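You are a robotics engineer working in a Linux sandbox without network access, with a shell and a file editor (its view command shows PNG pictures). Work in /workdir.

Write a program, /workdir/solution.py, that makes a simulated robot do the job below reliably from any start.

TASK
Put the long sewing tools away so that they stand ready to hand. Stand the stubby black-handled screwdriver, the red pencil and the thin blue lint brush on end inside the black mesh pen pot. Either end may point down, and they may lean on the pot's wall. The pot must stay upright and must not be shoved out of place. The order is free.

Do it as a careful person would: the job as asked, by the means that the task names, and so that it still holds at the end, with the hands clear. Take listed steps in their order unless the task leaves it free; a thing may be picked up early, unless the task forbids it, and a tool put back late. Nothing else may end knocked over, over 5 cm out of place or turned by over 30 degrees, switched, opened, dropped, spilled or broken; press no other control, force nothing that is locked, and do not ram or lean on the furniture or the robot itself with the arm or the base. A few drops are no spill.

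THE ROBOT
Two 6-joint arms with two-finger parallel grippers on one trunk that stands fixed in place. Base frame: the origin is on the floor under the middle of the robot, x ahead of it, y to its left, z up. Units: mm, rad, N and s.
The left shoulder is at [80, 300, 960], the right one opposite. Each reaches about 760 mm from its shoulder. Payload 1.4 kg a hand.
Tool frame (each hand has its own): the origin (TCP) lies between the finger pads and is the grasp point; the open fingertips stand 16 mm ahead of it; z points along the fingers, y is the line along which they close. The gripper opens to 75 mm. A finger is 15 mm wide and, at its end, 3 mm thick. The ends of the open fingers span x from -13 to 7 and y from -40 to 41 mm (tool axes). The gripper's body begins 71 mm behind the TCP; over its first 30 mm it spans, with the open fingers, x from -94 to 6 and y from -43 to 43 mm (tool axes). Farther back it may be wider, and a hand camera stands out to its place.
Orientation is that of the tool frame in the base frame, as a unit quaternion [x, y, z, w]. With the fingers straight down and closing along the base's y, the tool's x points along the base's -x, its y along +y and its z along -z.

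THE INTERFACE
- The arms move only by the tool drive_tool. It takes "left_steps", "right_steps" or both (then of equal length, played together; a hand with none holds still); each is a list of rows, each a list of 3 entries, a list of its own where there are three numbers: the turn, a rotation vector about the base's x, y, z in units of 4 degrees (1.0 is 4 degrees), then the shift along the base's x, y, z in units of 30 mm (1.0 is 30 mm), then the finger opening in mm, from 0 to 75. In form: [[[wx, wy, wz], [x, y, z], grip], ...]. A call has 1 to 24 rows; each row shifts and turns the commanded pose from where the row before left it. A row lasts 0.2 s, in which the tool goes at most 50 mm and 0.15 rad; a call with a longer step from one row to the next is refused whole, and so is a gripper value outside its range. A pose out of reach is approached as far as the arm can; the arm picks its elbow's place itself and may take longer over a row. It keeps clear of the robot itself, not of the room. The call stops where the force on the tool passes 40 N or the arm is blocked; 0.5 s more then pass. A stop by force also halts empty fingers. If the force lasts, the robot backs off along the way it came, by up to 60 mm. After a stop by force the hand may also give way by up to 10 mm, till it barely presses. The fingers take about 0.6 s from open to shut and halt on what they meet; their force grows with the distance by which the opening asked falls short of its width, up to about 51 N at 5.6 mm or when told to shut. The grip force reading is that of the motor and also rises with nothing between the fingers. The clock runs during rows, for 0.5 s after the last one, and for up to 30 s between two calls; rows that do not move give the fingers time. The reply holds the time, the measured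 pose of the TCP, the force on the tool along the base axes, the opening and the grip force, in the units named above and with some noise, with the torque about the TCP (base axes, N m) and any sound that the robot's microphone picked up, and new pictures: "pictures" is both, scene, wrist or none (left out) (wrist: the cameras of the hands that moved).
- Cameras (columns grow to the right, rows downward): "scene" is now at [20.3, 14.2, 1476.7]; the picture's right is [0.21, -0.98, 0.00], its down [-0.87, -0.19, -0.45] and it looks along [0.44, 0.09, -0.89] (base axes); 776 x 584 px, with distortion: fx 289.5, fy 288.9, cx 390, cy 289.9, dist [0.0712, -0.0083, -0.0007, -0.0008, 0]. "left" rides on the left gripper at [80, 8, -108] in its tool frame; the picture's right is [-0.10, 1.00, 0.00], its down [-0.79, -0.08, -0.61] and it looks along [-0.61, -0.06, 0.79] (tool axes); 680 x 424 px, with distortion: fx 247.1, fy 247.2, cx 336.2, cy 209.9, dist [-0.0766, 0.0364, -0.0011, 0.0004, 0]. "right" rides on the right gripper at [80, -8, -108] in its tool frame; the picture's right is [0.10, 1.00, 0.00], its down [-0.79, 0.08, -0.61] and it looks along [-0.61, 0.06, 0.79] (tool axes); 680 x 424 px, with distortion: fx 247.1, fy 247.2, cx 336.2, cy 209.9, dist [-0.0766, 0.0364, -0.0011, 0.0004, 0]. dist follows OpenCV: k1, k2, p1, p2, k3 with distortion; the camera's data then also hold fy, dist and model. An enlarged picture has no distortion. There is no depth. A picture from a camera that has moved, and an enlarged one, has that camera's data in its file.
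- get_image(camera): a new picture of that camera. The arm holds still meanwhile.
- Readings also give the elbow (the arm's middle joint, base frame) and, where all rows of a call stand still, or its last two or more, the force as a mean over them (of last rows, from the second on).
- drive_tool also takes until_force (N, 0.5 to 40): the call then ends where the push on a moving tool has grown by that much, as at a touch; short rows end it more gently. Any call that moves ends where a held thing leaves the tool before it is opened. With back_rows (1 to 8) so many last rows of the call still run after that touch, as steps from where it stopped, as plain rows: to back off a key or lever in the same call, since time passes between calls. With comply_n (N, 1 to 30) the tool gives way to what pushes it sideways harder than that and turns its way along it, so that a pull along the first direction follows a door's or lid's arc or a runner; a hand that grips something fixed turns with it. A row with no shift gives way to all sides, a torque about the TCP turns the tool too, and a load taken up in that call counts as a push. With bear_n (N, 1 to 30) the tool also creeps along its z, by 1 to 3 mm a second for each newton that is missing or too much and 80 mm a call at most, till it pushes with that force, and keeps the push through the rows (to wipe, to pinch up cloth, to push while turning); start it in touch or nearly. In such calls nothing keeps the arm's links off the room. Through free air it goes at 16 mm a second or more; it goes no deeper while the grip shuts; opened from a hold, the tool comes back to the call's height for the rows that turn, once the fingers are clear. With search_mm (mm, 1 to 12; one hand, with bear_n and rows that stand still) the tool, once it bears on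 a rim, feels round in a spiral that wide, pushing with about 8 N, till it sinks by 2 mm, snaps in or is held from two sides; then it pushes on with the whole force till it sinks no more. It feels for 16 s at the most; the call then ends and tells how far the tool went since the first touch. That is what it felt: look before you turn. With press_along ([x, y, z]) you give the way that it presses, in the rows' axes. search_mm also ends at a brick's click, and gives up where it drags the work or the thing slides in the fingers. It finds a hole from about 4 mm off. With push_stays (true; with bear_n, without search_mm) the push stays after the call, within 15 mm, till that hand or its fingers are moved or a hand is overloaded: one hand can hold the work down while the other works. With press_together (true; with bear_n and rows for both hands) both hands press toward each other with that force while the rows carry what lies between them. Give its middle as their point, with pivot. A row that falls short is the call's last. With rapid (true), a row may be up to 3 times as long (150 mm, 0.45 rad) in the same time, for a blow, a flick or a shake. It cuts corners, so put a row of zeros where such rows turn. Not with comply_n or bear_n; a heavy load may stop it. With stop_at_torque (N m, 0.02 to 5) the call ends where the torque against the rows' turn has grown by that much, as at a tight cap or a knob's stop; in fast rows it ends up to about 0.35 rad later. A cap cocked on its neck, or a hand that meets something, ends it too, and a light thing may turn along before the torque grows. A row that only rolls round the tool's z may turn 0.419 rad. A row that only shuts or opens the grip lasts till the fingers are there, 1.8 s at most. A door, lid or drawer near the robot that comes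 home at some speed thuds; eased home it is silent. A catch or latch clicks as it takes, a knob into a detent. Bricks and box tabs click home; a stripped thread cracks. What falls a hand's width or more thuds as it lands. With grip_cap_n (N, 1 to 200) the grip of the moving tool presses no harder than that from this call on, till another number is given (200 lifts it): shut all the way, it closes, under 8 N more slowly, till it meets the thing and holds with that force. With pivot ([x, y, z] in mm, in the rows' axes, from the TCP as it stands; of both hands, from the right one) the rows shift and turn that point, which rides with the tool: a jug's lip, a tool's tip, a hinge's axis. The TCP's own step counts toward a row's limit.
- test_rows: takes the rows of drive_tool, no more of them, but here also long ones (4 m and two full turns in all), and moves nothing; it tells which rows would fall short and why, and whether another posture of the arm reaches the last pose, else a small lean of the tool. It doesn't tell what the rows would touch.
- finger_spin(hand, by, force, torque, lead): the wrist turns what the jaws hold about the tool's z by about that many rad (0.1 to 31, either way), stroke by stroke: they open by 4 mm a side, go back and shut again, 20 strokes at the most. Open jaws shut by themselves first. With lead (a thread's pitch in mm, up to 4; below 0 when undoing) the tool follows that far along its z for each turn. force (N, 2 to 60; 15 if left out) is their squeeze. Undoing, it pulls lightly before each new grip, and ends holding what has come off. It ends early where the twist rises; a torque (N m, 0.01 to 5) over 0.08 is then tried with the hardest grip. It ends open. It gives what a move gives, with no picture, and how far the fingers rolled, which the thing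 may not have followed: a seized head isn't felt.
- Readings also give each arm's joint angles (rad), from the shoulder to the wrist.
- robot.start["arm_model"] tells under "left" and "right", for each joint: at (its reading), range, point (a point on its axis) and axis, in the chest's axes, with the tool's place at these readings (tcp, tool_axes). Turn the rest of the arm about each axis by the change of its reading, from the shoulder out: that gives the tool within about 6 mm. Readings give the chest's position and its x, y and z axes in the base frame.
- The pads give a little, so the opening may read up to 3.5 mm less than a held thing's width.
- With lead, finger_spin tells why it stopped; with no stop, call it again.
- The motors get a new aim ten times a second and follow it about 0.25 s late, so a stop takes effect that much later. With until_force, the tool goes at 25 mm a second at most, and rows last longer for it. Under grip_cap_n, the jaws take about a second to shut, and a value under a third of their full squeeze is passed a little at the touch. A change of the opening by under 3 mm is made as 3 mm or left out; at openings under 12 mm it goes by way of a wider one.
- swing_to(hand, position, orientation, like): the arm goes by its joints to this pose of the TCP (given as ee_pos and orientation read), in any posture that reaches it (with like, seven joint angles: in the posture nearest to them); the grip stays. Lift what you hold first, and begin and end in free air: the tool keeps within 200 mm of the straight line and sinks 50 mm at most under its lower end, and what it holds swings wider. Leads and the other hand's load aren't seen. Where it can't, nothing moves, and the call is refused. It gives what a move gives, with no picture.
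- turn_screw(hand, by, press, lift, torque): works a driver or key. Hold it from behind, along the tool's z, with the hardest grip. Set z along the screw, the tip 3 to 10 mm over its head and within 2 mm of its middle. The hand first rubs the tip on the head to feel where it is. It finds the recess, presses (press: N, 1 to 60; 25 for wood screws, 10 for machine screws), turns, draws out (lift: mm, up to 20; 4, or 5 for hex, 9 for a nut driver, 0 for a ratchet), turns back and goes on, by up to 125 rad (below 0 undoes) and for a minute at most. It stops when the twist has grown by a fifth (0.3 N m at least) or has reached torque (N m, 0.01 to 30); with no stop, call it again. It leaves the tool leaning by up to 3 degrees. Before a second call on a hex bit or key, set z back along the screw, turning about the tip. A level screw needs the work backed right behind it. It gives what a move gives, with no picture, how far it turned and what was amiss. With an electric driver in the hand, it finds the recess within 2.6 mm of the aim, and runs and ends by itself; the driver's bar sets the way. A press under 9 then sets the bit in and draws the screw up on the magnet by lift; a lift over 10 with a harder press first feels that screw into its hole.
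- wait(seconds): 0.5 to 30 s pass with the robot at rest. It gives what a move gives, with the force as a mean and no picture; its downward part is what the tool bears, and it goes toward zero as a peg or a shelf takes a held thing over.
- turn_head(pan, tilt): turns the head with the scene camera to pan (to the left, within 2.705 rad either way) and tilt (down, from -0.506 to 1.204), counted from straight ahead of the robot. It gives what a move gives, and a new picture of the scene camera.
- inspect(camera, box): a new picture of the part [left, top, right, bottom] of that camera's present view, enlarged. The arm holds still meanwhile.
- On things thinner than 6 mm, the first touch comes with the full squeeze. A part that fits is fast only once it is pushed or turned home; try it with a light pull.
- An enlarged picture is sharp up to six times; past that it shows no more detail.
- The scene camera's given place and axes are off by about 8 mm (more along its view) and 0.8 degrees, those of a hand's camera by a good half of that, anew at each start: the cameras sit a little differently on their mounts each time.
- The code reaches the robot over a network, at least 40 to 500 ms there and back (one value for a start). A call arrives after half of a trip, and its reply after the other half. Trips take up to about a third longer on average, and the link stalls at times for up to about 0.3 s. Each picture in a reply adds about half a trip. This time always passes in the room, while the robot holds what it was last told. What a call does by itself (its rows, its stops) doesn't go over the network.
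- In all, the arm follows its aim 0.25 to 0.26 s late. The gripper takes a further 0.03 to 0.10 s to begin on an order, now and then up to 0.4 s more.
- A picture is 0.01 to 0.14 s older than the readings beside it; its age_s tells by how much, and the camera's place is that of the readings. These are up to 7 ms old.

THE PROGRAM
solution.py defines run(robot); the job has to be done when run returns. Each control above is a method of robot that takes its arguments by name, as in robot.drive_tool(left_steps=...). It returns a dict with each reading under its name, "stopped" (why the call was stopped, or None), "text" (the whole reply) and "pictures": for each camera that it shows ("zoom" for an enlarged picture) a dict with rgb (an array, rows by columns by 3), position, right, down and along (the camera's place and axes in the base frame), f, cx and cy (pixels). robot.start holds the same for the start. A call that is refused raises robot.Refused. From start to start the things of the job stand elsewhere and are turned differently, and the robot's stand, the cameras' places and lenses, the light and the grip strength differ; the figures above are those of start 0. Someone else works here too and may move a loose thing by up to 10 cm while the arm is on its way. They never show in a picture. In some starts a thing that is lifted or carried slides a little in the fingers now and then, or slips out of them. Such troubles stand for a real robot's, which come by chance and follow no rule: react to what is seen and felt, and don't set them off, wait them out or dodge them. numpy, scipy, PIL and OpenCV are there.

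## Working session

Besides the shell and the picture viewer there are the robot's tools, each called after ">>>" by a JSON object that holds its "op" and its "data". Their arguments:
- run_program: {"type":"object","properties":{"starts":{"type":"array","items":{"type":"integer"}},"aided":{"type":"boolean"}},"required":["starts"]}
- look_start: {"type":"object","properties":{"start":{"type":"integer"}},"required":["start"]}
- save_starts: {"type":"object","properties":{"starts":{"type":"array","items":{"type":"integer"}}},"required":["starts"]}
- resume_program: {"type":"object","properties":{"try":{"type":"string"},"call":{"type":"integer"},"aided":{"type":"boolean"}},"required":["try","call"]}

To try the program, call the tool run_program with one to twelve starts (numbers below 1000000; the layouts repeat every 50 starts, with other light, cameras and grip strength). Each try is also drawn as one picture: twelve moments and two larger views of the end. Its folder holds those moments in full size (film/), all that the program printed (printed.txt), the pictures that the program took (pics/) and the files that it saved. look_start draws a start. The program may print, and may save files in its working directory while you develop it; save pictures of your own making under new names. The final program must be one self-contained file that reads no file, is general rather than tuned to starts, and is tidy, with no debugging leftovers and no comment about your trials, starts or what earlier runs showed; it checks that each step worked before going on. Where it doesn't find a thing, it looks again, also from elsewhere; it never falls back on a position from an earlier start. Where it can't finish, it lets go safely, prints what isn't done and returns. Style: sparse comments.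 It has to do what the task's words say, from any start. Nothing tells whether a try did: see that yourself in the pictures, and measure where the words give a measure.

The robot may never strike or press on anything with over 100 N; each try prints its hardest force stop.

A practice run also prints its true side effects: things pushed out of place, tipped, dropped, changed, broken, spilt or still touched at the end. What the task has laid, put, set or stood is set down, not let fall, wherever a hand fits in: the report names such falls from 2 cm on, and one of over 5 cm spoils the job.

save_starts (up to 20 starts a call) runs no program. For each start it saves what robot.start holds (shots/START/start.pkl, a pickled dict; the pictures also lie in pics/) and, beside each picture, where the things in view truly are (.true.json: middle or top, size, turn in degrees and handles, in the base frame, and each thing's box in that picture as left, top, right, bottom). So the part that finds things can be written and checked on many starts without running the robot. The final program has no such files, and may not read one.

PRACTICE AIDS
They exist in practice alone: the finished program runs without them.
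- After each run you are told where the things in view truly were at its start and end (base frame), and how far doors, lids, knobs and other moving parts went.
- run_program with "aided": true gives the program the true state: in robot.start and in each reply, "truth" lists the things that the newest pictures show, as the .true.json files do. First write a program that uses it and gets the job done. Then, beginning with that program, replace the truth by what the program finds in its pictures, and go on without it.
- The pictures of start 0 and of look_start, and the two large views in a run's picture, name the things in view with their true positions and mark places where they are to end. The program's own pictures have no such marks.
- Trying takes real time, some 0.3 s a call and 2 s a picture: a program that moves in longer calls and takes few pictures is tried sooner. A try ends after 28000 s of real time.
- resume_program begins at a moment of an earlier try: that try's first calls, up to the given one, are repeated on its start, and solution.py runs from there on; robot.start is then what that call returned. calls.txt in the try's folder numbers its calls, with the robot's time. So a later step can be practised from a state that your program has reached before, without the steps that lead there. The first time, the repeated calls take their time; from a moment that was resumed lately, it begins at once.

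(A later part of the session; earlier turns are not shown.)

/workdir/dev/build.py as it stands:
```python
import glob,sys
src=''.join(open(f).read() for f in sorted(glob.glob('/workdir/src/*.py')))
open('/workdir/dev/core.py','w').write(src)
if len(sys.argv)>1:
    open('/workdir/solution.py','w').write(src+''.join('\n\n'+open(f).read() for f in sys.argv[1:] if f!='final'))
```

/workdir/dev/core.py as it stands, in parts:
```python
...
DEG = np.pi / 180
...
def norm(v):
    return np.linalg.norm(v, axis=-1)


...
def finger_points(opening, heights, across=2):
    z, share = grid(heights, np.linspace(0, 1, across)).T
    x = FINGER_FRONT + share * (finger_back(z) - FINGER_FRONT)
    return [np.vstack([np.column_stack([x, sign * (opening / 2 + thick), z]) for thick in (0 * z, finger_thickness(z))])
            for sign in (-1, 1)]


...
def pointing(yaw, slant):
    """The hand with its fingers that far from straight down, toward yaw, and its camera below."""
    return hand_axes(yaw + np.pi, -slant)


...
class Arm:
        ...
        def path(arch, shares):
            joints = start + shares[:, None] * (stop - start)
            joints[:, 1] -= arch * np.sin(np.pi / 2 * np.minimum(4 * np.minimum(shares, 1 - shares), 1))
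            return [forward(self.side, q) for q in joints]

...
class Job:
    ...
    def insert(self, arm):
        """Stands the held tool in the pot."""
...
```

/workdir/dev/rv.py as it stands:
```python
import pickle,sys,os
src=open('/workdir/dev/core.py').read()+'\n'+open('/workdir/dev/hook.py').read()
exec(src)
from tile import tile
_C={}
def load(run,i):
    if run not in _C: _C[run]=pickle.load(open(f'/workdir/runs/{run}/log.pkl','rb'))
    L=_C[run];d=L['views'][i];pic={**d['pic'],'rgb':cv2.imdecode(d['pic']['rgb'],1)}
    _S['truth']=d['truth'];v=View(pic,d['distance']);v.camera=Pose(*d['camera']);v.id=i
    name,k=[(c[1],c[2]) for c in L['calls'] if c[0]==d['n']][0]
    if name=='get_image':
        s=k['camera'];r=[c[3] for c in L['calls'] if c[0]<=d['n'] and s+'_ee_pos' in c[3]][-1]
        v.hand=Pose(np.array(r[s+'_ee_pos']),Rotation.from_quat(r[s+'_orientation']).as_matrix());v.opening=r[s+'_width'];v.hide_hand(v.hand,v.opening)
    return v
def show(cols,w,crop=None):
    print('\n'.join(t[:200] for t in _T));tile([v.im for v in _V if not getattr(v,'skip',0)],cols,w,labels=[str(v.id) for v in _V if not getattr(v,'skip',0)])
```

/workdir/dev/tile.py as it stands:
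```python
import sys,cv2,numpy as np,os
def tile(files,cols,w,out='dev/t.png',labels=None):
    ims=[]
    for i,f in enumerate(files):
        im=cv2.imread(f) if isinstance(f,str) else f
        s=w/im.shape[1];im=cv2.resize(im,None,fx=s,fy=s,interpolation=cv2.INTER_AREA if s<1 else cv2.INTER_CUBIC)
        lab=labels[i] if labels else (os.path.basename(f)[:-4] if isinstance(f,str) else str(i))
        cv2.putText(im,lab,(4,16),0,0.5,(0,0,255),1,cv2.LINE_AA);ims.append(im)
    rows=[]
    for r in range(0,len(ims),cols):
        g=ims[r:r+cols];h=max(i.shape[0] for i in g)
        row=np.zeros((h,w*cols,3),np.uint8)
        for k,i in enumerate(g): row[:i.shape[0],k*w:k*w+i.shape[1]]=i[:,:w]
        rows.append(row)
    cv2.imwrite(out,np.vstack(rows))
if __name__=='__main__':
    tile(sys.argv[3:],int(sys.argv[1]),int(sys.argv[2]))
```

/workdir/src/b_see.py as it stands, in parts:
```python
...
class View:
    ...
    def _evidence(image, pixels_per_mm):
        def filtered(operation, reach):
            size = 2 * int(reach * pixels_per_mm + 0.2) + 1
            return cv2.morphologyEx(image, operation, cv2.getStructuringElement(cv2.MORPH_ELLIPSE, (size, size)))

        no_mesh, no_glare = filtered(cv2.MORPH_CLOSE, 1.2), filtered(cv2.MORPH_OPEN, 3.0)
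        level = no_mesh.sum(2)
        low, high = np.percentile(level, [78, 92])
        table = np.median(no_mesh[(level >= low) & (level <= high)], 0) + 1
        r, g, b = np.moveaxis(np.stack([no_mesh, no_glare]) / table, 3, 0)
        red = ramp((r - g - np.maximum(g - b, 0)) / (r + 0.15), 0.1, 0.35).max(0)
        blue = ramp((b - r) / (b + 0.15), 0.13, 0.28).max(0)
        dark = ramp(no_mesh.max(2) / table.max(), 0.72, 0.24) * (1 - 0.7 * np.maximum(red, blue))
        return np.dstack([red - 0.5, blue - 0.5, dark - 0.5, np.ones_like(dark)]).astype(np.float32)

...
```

```bash
cd /workdir && paste -d'|' /tmp/a.txt <(cut -d' ' -f6- /tmp/b.txt) | cut -c6-150
```

```text
rt8 75 lint brush NONE|p-24 al -4 ac -1 z -1 yaw -2 sl -1 q 0.40 1.00
rt8 99 H lint  p-30 al -11 ac -2 z -1 yaw 0 sl 0 q 0.33 1.00|p-30 al -11 ac -2 z -2 yaw -0 sl -0 q 0.38 1.00
rt8 112 T lint  p-31 al 3 ac -13 z 1 yaw 13 sl 0 q 0.21 0.46|p-31 al 2 ac -2 z 1 yaw -0 sl -2 q 0.16 1.00
rt8 122 lint brush NONE|p-24 al -5 ac -1 z -1 yaw -1 sl -1 q 0.39 1.00
rt8 237 H penci p-36 al 9 ac -1 z -6 yaw 1 sl 0 q 0.73 0.96|al 7 ac -1 z -7 yaw 1 sl -0 q 0.83 0.96
rt8 251 T penci p-36 al 10 ac 1 z -3 yaw 1 sl 0 q 0.24 1.00|al 1 ac -0 z -3 yaw 1 sl -2 q 0.49 1.00
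t26 132 H lint  p-30 al -15 ac -2 z 1 yaw 3 sl 0 q 0.53 1.00|p-30 al -15 ac -2 z -3 yaw 3 sl -2 q 0.65 1.00
t26 145 T lint  p-31 al -2 ac -4 z 3 yaw 5 sl 0 q 0.22 1.00|p-31 al -2 ac -3 z 3 yaw 3 sl -3 q 0.29 1.00
rt0 3 H screw p-12 al -3 ac -7 z 2 yaw -3 sl -4 q 0.58 1.00|al 9 ac -3 z 12 yaw 4 sl 14 q 0.66 1.00
rt0 6 H screw p-30 al -3 ac -14 z -1 yaw -4 sl -14 q 0.68 1.00|al 2 ac -13 z 3 yaw -2 sl -3 q 0.76 1.00
rt0 7 T screw p-31 al -1 ac -10 z -0 yaw -3 sl -14 q 0.53 1.00|al 9 ac -12 z 5 yaw 1 sl -4 q 0.52 1.00
rt0 10 H screw p29 al -2 ac -2 z 0 yaw 0 sl -3 q 0.81 1.00|al -2 ac -2 z -4 yaw 0 sl -2 q 0.81 1.00
rt0 11 T screw p31 al -5 ac 1 z 2 yaw -1 sl -9 q 0.76 1.00|al -7 ac 0 z 2 yaw -0 sl -8 q 0.72 1.00
rt0 16 H screw p23 al -4 ac -7 z 5 yaw 1 sl -1 q 0.83 1.00|al -4 ac -7 z -0 yaw 1 sl -0 q 0.84 1.00
rt0 17 T screw p26 al -7 ac -4 z 5 yaw -0 sl -8 q 0.78 1.00|al -7 ac -4 z 4 yaw 0 sl -10 q 0.73 1.00
rt0 25 H lint  p14 al -6 ac 11 z 3 yaw -2 sl 0 q 0.77 1.00|p14 al -5 ac 13 z -1 yaw -2 sl -1 q 0.88 1.00
rt0 26 T lint  p16 al -2 ac 1 z 14 yaw -2 sl 0 q 0.66 0.74|p16 al -3 ac 2 z 14 yaw -5 sl 6 q 0.80 0.74
rt0 27 T lint  p16 al -7 ac 2 z 13 yaw -2 sl 0 q 0.74 0.84|p16 al -4 ac 2 z 13 yaw -3 sl 4 q 0.79 0.84
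rt0 28 T lint  p16 al -5 ac 0 z 13 yaw -2 sl 0 q 0.67 0.78|p16 al -5 ac 0 z 13 yaw -3 sl 3 q 0.78 0.78
rt0 29 T lint  p16 al -4 ac -1 z 13 yaw -2 sl 0 q 0.67 0.79|p16 al -4 ac -1 z 13 yaw -3 sl 2 q 0.80 0.78
rt0 33 H lint  p-38 al -30 ac 0 z -2 yaw 1 sl 0 q 0.62 1.00|p-38 al -34 ac 0 z -2 yaw 0 sl -4 q 0.66 1.00
rt0 37 H lint  p-37 al -25 ac -3 z -4 yaw -0 sl 0 q 0.70 1.00|p-37 al -24 ac -3 z -5 yaw -0 sl 0 q 0.75 1.00
rt0 38 T lint  p-36 al -68 ac -28 z 8 yaw 10 sl 0 q 0.00 0.00|p-36 al -50 ac -1 z 8 yaw 2 sl 8 q 0.41 1.00
rt0 42 H lint  p-37 al -26 ac -2 z -4 yaw 0 sl 0 q 0.71 1.00|p-37 al -24 ac -2 z -5 yaw 0 sl 1 q 0.75 1.00
rt0 43 T lint  p-36 al -1 ac -1 z 8 yaw -0 sl 0 q 0.27 1.00|p-36 al -5 ac -1 z 8 yaw 0 sl -2 q 0.32 1.00
rt0 47 H lint  p-38 al -25 ac -2 z -2 yaw -0 sl 0 q 0.69 1.00|p-38 al -27 ac -2 z -2 yaw -0 sl -5 q 0.64 1.00
rt0 48 T lint  p-36 al -2 ac -2 z 8 yaw 1 sl 0 q 0.23 1.00|p-36 al -8 ac -2 z 8 yaw -0 sl -2 q 0.26 1.00
rt0 52 H lint  p-37 al -25 ac -3 z -3 yaw 0 sl 0 q 0.71 1.00|p-37 al -24 ac -3 z -6 yaw 0 sl 2 q 0.77 1.00
rt0 53 T lint  p-35 al -1 ac -4 z 9 yaw 1 sl 0 q 0.28 1.00|p-35 al -7 ac -2 z 9 yaw 0 sl -2 q 0.31 1.00
rt0 57 H lint  p-31 al -23 ac -1 z -2 yaw -0 sl 0 q 0.65 1.00|p-31 al -25 ac -1 z -5 yaw -0 sl 0 q 0.72 1.00
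rt0 58 T lint  p-30 al -20 ac -18 z 7 yaw 12 sl 0 q 0.05 0.18|p-30 al -10 ac -1 z 7 yaw 1 sl -2 q 0.27 1.00
rt0 62 H lint  p-37 al -28 ac -2 z -4 yaw -0 sl 0 q 0.73 1.00|p-37 al -25 ac -2 z -5 yaw -0 sl 1 q 0.77 1.00
rt0 63 T lint  p-35 al -22 ac -18 z 9 yaw 8 sl 0 q 0.06 0.19|p-35 al -8 ac -2 z 9 yaw 1 sl -2 q 0.26 1.00
rt0 67 H lint  p-31 al -24 ac -2 z -4 yaw -0 sl 0 q 0.71 1.00|p-31 al -26 ac -2 z -2 yaw -0 sl -4 q 0.65 1.00
rt0 68 T lint  p-29 al -4 ac -1 z 7 yaw -1 sl 0 q 0.25 1.00|p-29 al -10 ac -1 z 7 yaw 0 sl -2 q 0.33 1.00
rt0 72 H lint  p-37 al -28 ac -1 z -5 yaw -0 sl 0 q 0.69 1.00|p-37 al -28 ac -1 z -4 yaw -0 sl -1 q 0.73 1.00
rt0 73 T lint  p-37 al -23 ac -16 z 8 yaw 9 sl 0 q 0.06 0.19|p-37 al -9 ac -0 z 8 yaw -0 sl -2 q 0.21 1.00
rt0 77 H lint  p-35 al -26 ac -2 z -5 yaw -0 sl 0 q 0.74 1.00|p-35 al -25 ac -2 z -6 yaw -0 sl 1 q 0.79 1.00
rt0 78 T lint  p-35 al -1 ac -3 z 9 yaw -0 sl 0 q 0.29 1.00|p-35 al -7 ac -3 z 9 yaw 0 sl -2 q 0.31 1.00
rt0 82 H lint  p-37 al -26 ac -2 z -4 yaw -0 sl 0 q 0.72 1.00|p-37 al -25 ac -2 z -5 yaw -0 sl 0 q 0.76 1.00
rt0 83 T lint  p-36 al -0 ac -3 z 8 yaw 1 sl 0 q 0.27 1.00|p-36 al -6 ac -1 z 8 yaw 0 sl -2 q 0.30 1.00
rt0 87 H penci p-0 al -19 ac 1 z -11 yaw 0 sl 0 q 0.66 0.65|al -35 ac 1 z -11 yaw 2 sl -7 q 0.61 0.77
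rt0 88 T penci p0 al -21 ac 1 z -3 yaw 2 sl 0 q 0.54 0.99|al -21 ac 1 z -3 yaw 3 sl -1 q 0.59 0.99
rt0 92 H penci p24 al 1 ac 5 z -14 yaw 2 sl 0 q 0.94 1.00|al 1 ac 5 z -13 yaw 2 sl -4 q 0.96 1.00
rt0 93 T penci p26 al -1 ac 4 z 4 yaw 2 sl 0 q 0.94 0.90|al 0 ac 4 z 4 yaw 2 sl 0 q 0.97 0.88
```

```bash
cd /workdir && python3 - <<'E'
import cv2,numpy as np
for f,rows,x0,x1 in (('runs/010_start8/pics/075_right.png',(110,135,160),330,360),('runs/010_start8/pics/112_right.png',(170,195,215),328,358),('runs/010_start26/pics/145_right.png',(165,190,210),326,356)):
    im=cv2.GaussianBlur(cv2.imread(f)[...,::-1].astype(np.float32),(0,0),.6);print(f,np.percentile(im.reshape(-1,3),85,axis=0))
    for y in rows: print(y,' '.join('%d,%d,%d'%tuple(p) for p in im[y,x0:x1:2]))
E
```

```text
runs/010_start8/pics/075_right.png [250.55382 243.40651 211.89224]
110 125,113,86 113,103,76 106,96,72 91,83,61 85,79,60 76,71,55 65,63,54 36,41,41 30,38,43 28,38,43 29,36,41 47,50,47 73,70,56 81,74,55 85,77,56
135 129,118,93 119,109,87 108,100,79 98,91,71 82,77,64 43,47,44 33,42,46 35,42,46 37,42,45 66,64,57 81,73,58 84,78,60 95,85,66 102,93,72 112,104,79
160 150,140,112 142,134,108 127,118,101 60,60,55 35,43,46 31,38,43 56,56,50 107,102,81 114,106,81 120,109,86 124,115,90 134,126,97 142,132,102 144,134,103 150,140,108
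runs/010_start8/pics/112_right.png [253.3883  247.70847 215.53671]
170 87,77,57 81,74,55 74,68,49 66,61,44 64,59,45 60,59,48 42,44,40 30,35,35 28,34,37 26,33,37 23,30,34 26,34,38 40,43,40 59,55,43 69,63,47
195 78,73,56 67,64,48 70,67,54 65,65,59 44,45,41 39,41,39 33,34,35 38,38,36 51,48,40 56,52,39 58,53,38 70,64,49 74,67,51 78,72,54 82,74,56
215 188,185,162 89,88,79 53,55,55 46,50,48 89,88,77 209,203,177 214,207,178 212,204,175 214,206,176 219,212,180 218,210,179 217,210,177 220,213,181 223,217,184 220,215,182
runs/010_start26/pics/145_right.png [187.13724 180.70776 156.90327]
165 62,55,40 57,53,39 53,48,35 53,48,35 51,46,34 44,38,29 40,37,28 34,34,29 19,21,20 16,21,22 18,24,27 17,24,30 16,24,31 19,27,32 40,41,38
190 47,43,32 45,42,32 42,39,29 35,32,24 43,39,33 37,36,32 25,27,26 22,24,25 21,21,24 21,21,21 35,34,29 57,52,41 59,52,40 63,57,43 67,60,47
210 118,115,98 104,101,85 92,91,77 48,49,42 26,30,29 25,30,31 27,31,29 84,81,71 109,105,87 109,103,83 111,104,85 116,108,90 117,110,89 120,113,93 122,115,92
```

```bash
cd /workdir && python3 - <<'E'
import json
S={}
for i in range(30):
    for t in json.load(open(f'shots/{i}/pics/000_scene.true.json'))['things']:
        if t['name'] in('pencil','lint brush','stubby screwdriver','pen pot'): S.setdefault(t['name'],set()).add(tuple(t['size']))
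print(S)
E
sed -i 's|ramp((b - r) / (b + 0.15), 0.13, 0.28)|ramp((b - r) / (b + 0.08), 0.12, 0.3)|' src/b_see.py; python3 dev/build.py; python3 dev/bench.py dev/core.py 010_start22 010_start27 010_start2 | cut -c6-; python3 dev/tile.py 2 680 runs/010_start0/v92.jpg runs/010_start0/v93.jpg
```

```text
{'stubby screwdriver': {(95.0, 36.0, 33.0)}, 'pen pot': {(80.0, 80.0, 98.0)}, 'pencil': {(172.0, 8.0, 8.0)}, 'lint brush': {(118.0, 10.0, 8.0)}}
t22 3 H screw p30 al -6 ac 0 z -8 yaw -2 sl -6 q 0.70 1.00
t22 4 T screw p31 al -5 ac -3 z -4 yaw -2 sl -9 q 0.72 1.00
t22 12 H lint  p11 al -2 ac 6 z -8 yaw -2 sl 1 q 0.84 1.00
t22 13 T lint  p12 al 0 ac 0 z 11 yaw -3 sl 2 q 0.63 0.80
t22 14 T lint  p12 al -0 ac 2 z 3 yaw -1 sl -2 q 0.75 1.00
t22 18 H lint  p25 al -3 ac 0 z -12 yaw -1 sl -0 q 0.83 1.00
t22 19 T lint  p26 al -6 ac -2 z 0 yaw -2 sl -3 q 0.80 1.00
t22 26 H penci p25 al 1 ac -3 z -5 yaw 1 sl -1 q 0.94 0.96
t22 27 T penci p26 al 2 ac -3 z 2 yaw 1 sl 2 q 0.91 0.79
t22 28 T penci p25 al 2 ac -3 z 2 yaw 1 sl -2 q 0.94 0.69
t27 3 H screw p-30 al 7 ac 5 z 2 yaw 5 sl 2 q 0.64 0.78
t27 4 T screw p-30 al 4 ac 1 z -4 yaw -0 sl -2 q 0.52 1.00
t27 7 H screw p30 al 3 ac 4 z -7 yaw 1 sl -5 q 0.89 1.00
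t27 8 T screw p30 al 1 ac 1 z -4 yaw 0 sl -10 q 0.74 1.00
t27 16 H lint  p5 al 1 ac -4 z -8 yaw 1 sl -1 q 0.87 1.00
t27 17 T lint  p6 al -3 ac -0 z 4 yaw 1 sl -2 q 0.70 0.81
t27 18 T lint  p5 al -3 ac 6 z 23 yaw 2 sl 2 q 0.81 0.55
t27 19 T lint  p6 al 0 ac -3 z -3 yaw -1 sl -5 q 0.80 1.00
t27 20 T lint  p5 al -5 ac 1 z 5 yaw 0 sl -2 q 0.71 0.75
t27 24 H lint  p25 al 4 ac 5 z -10 yaw 1 sl -1 q 0.96 1.00
t27 25 T lint  p25 al 1 ac 2 z -2 yaw 1 sl -5 q 0.95 1.00
t27 40 H penci p6 al 3 ac 2 z -12 yaw 4 sl -7 q 0.85 1.00
t27 41 T penci p6 al 3 ac -0 z -1 yaw 3 sl -0 q 0.47 0.92
t27 45 H penci p24 al -1 ac -3 z -1 yaw 3 sl 1 q 0.88 0.96
t27 46 T penci p26 al -0 ac -4 z 3 yaw 3 sl 5 q 0.80 0.96
t27 47 T penci p25 al 3 ac -5 z 2 yaw 2 sl 1 q 0.83 0.83
rt2 3 H screw p24 al 0 ac -5 z -8 yaw -1 sl -6 q 0.85 1.00
rt2 4 T screw p24 al 2 ac -2 z -6 yaw -2 sl -10 q 0.77 1.00
rt2 7 H screw p-30 al 2 ac -10 z 4 yaw 1 sl 2 q 0.74 1.00
rt2 8 T screw p-30 al -5 ac -8 z 6 yaw -8 sl -4 q 0.49 1.00
rt2 11 H screw p29 al 3 ac 4 z 0 yaw 3 sl 0 q 0.82 1.00
rt2 12 T screw p31 al -3 ac 2 z 5 yaw 4 sl -8 q 0.68 1.00
rt2 13 T screw p30 al -3 ac 2 z 5 yaw 4 sl -8 q 0.70 1.00
rt2 16 H screw p24 al -1 ac 5 z -1 yaw 3 sl -0 q 0.83 1.00
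rt2 17 T screw p26 al -5 ac 4 z 4 yaw 4 sl -10 q 0.73 1.00
rt2 25 H lint  p4 al 2 ac 5 z -7 yaw 0 sl 0 q 0.88 1.00
rt2 26 T lint  p6 al 3 ac -0 z 5 yaw -1 sl 2 q 0.68 0.79
rt2 27 T lint  p6 al 2 ac -1 z 6 yaw -1 sl 2 q 0.77 0.69
rt2 28 T lint  p6 al 1 ac -0 z 6 yaw -1 sl 2 q 0.83 0.62
rt2 29 T lint  p6 al 0 ac 1 z -2 yaw 2 sl -5 q 0.78 1.00
rt2 33 H lint  p23 al -2 ac -4 z -14 yaw -1 sl -0 q 0.90 1.00
rt2 34 T lint  p26 al -2 ac -2 z -3 yaw -1 sl -0 q 0.88 0.97
rt2 59 H penci p5 al 9 ac 7 z -4 yaw -0 sl 3 q 0.87 1.00
rt2 60 T penci p5 al 6 ac -1 z 10 yaw -2 sl 7 q 0.64 0.65
rt2 61 T penci p5 al 4 ac 2 z 3 yaw 3 sl -3 q 0.45 0.98
rt2 65 H penci p5 al -10 ac 12 z -11 yaw 0 sl 2 q 0.65 1.00
rt2 69 H penci p0 al 9 ac 7 z -1 yaw 0 sl 2 q 0.72 0.96
rt2 73 H penci p0 al -1 ac 10 z -4 yaw 1 sl -1 q 0.74 1.00
rt2 74 T penci p0 al -3 ac 2 z 8 yaw 2 sl -3 q 0.87 0.52
rt2 75 T penci p1 al -1 ac 3 z 8 yaw 1 sl -2 q 0.81 0.41
rt2 76 T penci p0 al -1 ac -1 z 8 yaw 5 sl -0 q 0.00 0.00
rt2 80 H penci p0 al 10 ac 7 z -4 yaw 0 sl 4 q 0.69 1.00
rt2 84 H penci p6 al 2 ac 10 z -5 yaw 1 sl -1 q 0.91 1.00
rt2 85 T penci p6 al -0 ac 1 z 13 yaw 2 sl -3 q 0.69 0.59
rt2 86 T penci p6 al 4 ac 2 z 6 yaw -1 sl 6 q 0.70 0.96
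rt2 87 T penci p6 al 1 ac 3 z 6 yaw -1 sl 6 q 0.86 1.00
rt2 91 H penci p25 al 1 ac 5 z -8 yaw 1 sl 0 q 0.89 1.00
rt2 92 T penci p25 al 1 ac 3 z 6 yaw 1 sl 1 q 0.84 0.81
rt2 111 H penci p29 al 0 ac 10 z -8 yaw 2 sl -0 q 0.91 1.00
rt2 112 T penci p25 al 0 ac 3 z 6 yaw 2 sl -0 q 0.50 0.81
rt2 113 T penci p24 al 0 ac 3 z 6 yaw 2 sl -0 q 0.89 0.81
```

View /workdir/dev/t.png

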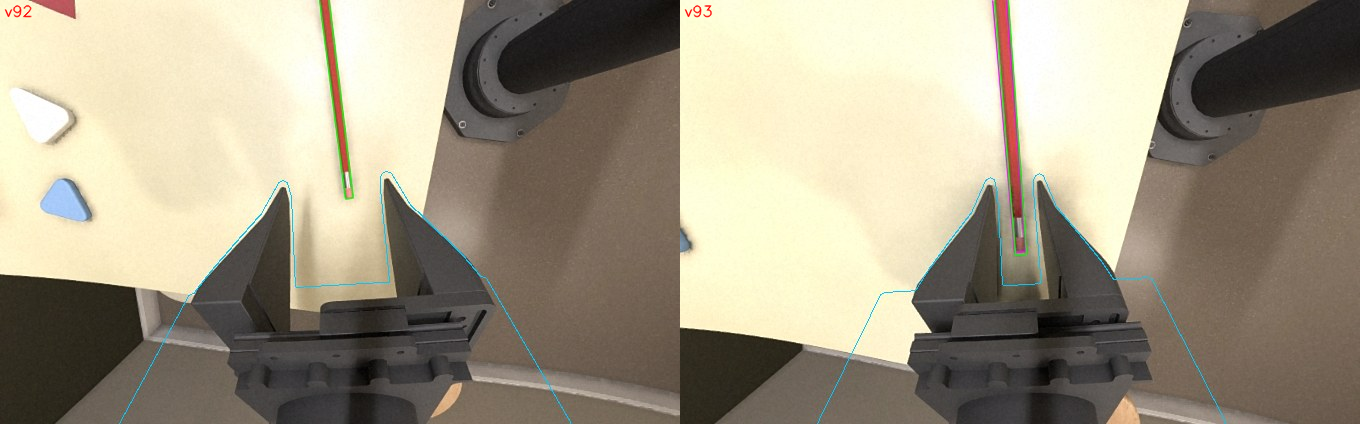

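```bash
cd /workdir && cat > dev/t15.py <<'E'
exec(open('/workdir/dev/core.py').read())
F=np.vstack(finger_points(14,np.arange(16,-62,-2.0),3))
def clear(angle,depth,front,lean,h,up=0):
    d=np.array([np.cos(angle*DEG),0,np.sin(angle*DEG)])
    c=np.array([6,0,16-depth+6*np.tan(angle*DEG)])+front*d
    end=c+47*d;R=pointing(0,(90-angle-lean)*DEG)
    top=R@(c-30*d-end);spot=np.array([h-top[0],0,4+up])
    P=(F-end)@R.T+spot;r=norm(P[:,:2]);z=P[:,2]-98
    g=np.where(z<0,37-r,np.hypot(np.maximum(37-r,0),z))
    return g.min(),spot[0]
for depth in (10,17):
  for front in (22,27,31):
    print('depth',depth,'front',front)
    for slant in (64,60,56,52,48):
        print('  slant',slant,' '.join(f'h{h}:{clear(90-slant-6,depth,front,6,h)[0]:5.1f}' for h in (4,8,12,16,20)),'| up4',' '.join(f'{clear(90-slant-6,depth,front,6,h,4)[0]:5.1f}' for h in (4,8,12,16,20)))
E
python3 dev/t15.py; python3 - <<'E'
import sys;sys.path.insert(0,'/workdir/dev')
from rv import *
v=load('010_start2',17);a=v.pic['rgb'][0:260,250:430,::-1];v=load('010_start2',16);b=v.pic['rgb'][0:260,250:430,::-1];v=load('010_start2',8);c=v.pic['rgb'][0:260,250:430,::-1]
cv2.imwrite('/workdir/dev/t.png',cv2.resize(np.hstack([a,b,c]),None,fx=2.5,fy=2.5,interpolation=cv2.INTER_CUBIC))
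E
```

```text
depth 10 front 22
  slant 64 h4:-16.7 h8:-13.2 h12: -9.8 h16: -6.5 h20: -3.3 | up4  -9.0  -5.6  -2.2   0.6   1.5
  slant 60 h4: -9.9 h8: -6.4 h12: -3.1 h16:  0.1 h20:  1.7 | up4  -2.4   1.0   2.0   3.5   5.0
  slant 56 h4: -3.2 h8:  0.1 h12:  1.9 h16:  3.5 h20:  5.0 | up4   1.7   3.4   5.1   6.8   5.3
  slant 52 h4:  1.5 h8:  3.1 h12:  4.9 h16:  6.7 h20:  5.4 | up4   4.4   6.3   8.1   9.3   5.4
  slant 48 h4:  3.9 h8:  6.0 h12:  8.0 h16:  9.4 h20:  5.6 | up4   7.0   9.1  11.0   9.4   5.6
depth 10 front 27
  slant 64 h4: -6.6 h8: -3.2 h12:  0.1 h16:  1.6 h20:  2.6 | up4   1.1   2.2   3.6   4.9   4.6
  slant 60 h4: -0.1 h8:  1.7 h12:  3.1 h16:  4.6 h20:  4.7 | up4   3.4   5.1   6.6   8.0   4.7
  slant 56 h4:  2.7 h8:  4.4 h12:  6.1 h16:  7.8 h20:  4.8 | up4   6.1   7.8   9.5   8.6   4.8
  slant 52 h4:  5.4 h8:  7.4 h12:  9.1 h16:  8.8 h20:  4.9 | up4   8.6  10.5  12.4   8.8   4.9
  slant 48 h4:  8.1 h8: 10.1 h12: 12.0 h16:  8.9 h20:  5.1 | up4  11.2  13.2  12.7   8.9   5.1
depth 10 front 31
  slant 64 h4:  1.2 h8:  2.3 h12:  3.7 h16:  5.0 h20:  4.2 | up4   4.5   5.9   7.3   8.1   4.2
  slant 60 h4:  3.6 h8:  5.2 h12:  6.7 h16:  8.1 h20:  4.3 | up4   7.1   8.7  10.2   8.1   4.3
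  slant 56 h4:  6.2 h8:  8.0 h12:  9.7 h16:  8.2 h20:  4.4 | up4   9.6  11.3  12.0   8.2   4.4
  slant 52 h4:  8.8 h8: 10.7 h12: 12.1 h16:  8.4 h20:  4.5 | up4  12.1  13.9  12.1   8.4   4.5
  slant 48 h4: 11.4 h8: 13.3 h12: 12.3 h16:  8.6 h20:  4.7 | up4  14.5  16.0  12.3   8.6   4.7
depth 17 front 22
  slant 64 h4:-18.9 h8:-15.5 h12:-12.2 h16: -9.0 h20: -5.9 | up4  -9.3  -6.0  -2.8   0.2  -0.9
  slant 60 h4:-10.2 h8: -6.9 h12: -3.7 h16: -0.7 h20: -0.7 | up4  -2.9   0.4   1.5   2.7  -0.7
  slant 56 h4: -3.7 h8: -0.5 h12:  1.0 h16:  2.6 h20: -0.3 | up4   1.1   2.5   4.2   3.6  -0.3
  slant 52 h4:  0.8 h8:  2.2 h12:  3.9 h16:  4.0 h20:  0.1 | up4   3.5   5.4   7.1   4.0   0.1
  slant 48 h4:  3.0 h8:  4.9 h12:  6.8 h16:  4.5 h20:  0.6 | up4   6.1   8.0   8.3   4.5   0.6
depth 17 front 27
  slant 64 h4: -7.0 h8: -3.7 h12: -0.5 h16:  0.7 h20: -1.5 | up4   0.6   1.6   2.8   2.4  -1.5
  slant 60 h4: -0.6 h8:  0.9 h12:  2.4 h16:  2.7 h20: -1.2 | up4   2.7   4.3   5.8   2.7  -1.2
  slant 56 h4:  2.1 h8:  3.6 h12:  5.2 h16:  3.1 h20: -0.8 | up4   5.3   7.0   6.9   3.1  -0.8
  slant 52 h4:  4.5 h8:  6.4 h12:  7.3 h16:  3.5 h20: -0.4 | up4   7.7   9.5   7.3   3.5  -0.4
  slant 48 h4:  7.1 h8:  9.0 h12:  7.8 h16:  4.0 h20:  0.1 | up4  10.2  11.6   7.8   4.0   0.1
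depth 17 front 31
  slant 64 h4:  0.7 h8:  1.7 h12:  3.0 h16:  2.0 h20: -1.9 | up4   4.0   5.3   5.9   2.0  -1.9
  slant 60 h4:  2.9 h8:  4.5 h12:  5.9 h16:  2.3 h20: -1.6 | up4   6.4   8.0   6.1   2.3  -1.6
  slant 56 h4:  5.5 h8:  7.1 h12:  6.5 h16:  2.7 h20: -1.2 | up4   8.8  10.3   6.5   2.7  -1.2
  slant 52 h4:  7.9 h8:  9.7 h12:  6.9 h16:  3.1 h20: -0.8 | up4  11.1  10.7   6.9   3.1  -0.8
  slant 48 h4: 10.4 h8: 11.2 h12:  7.4 h16:  3.6 h20: -0.3 | up4  13.4  11.2   7.4   3.6  -0.3
```

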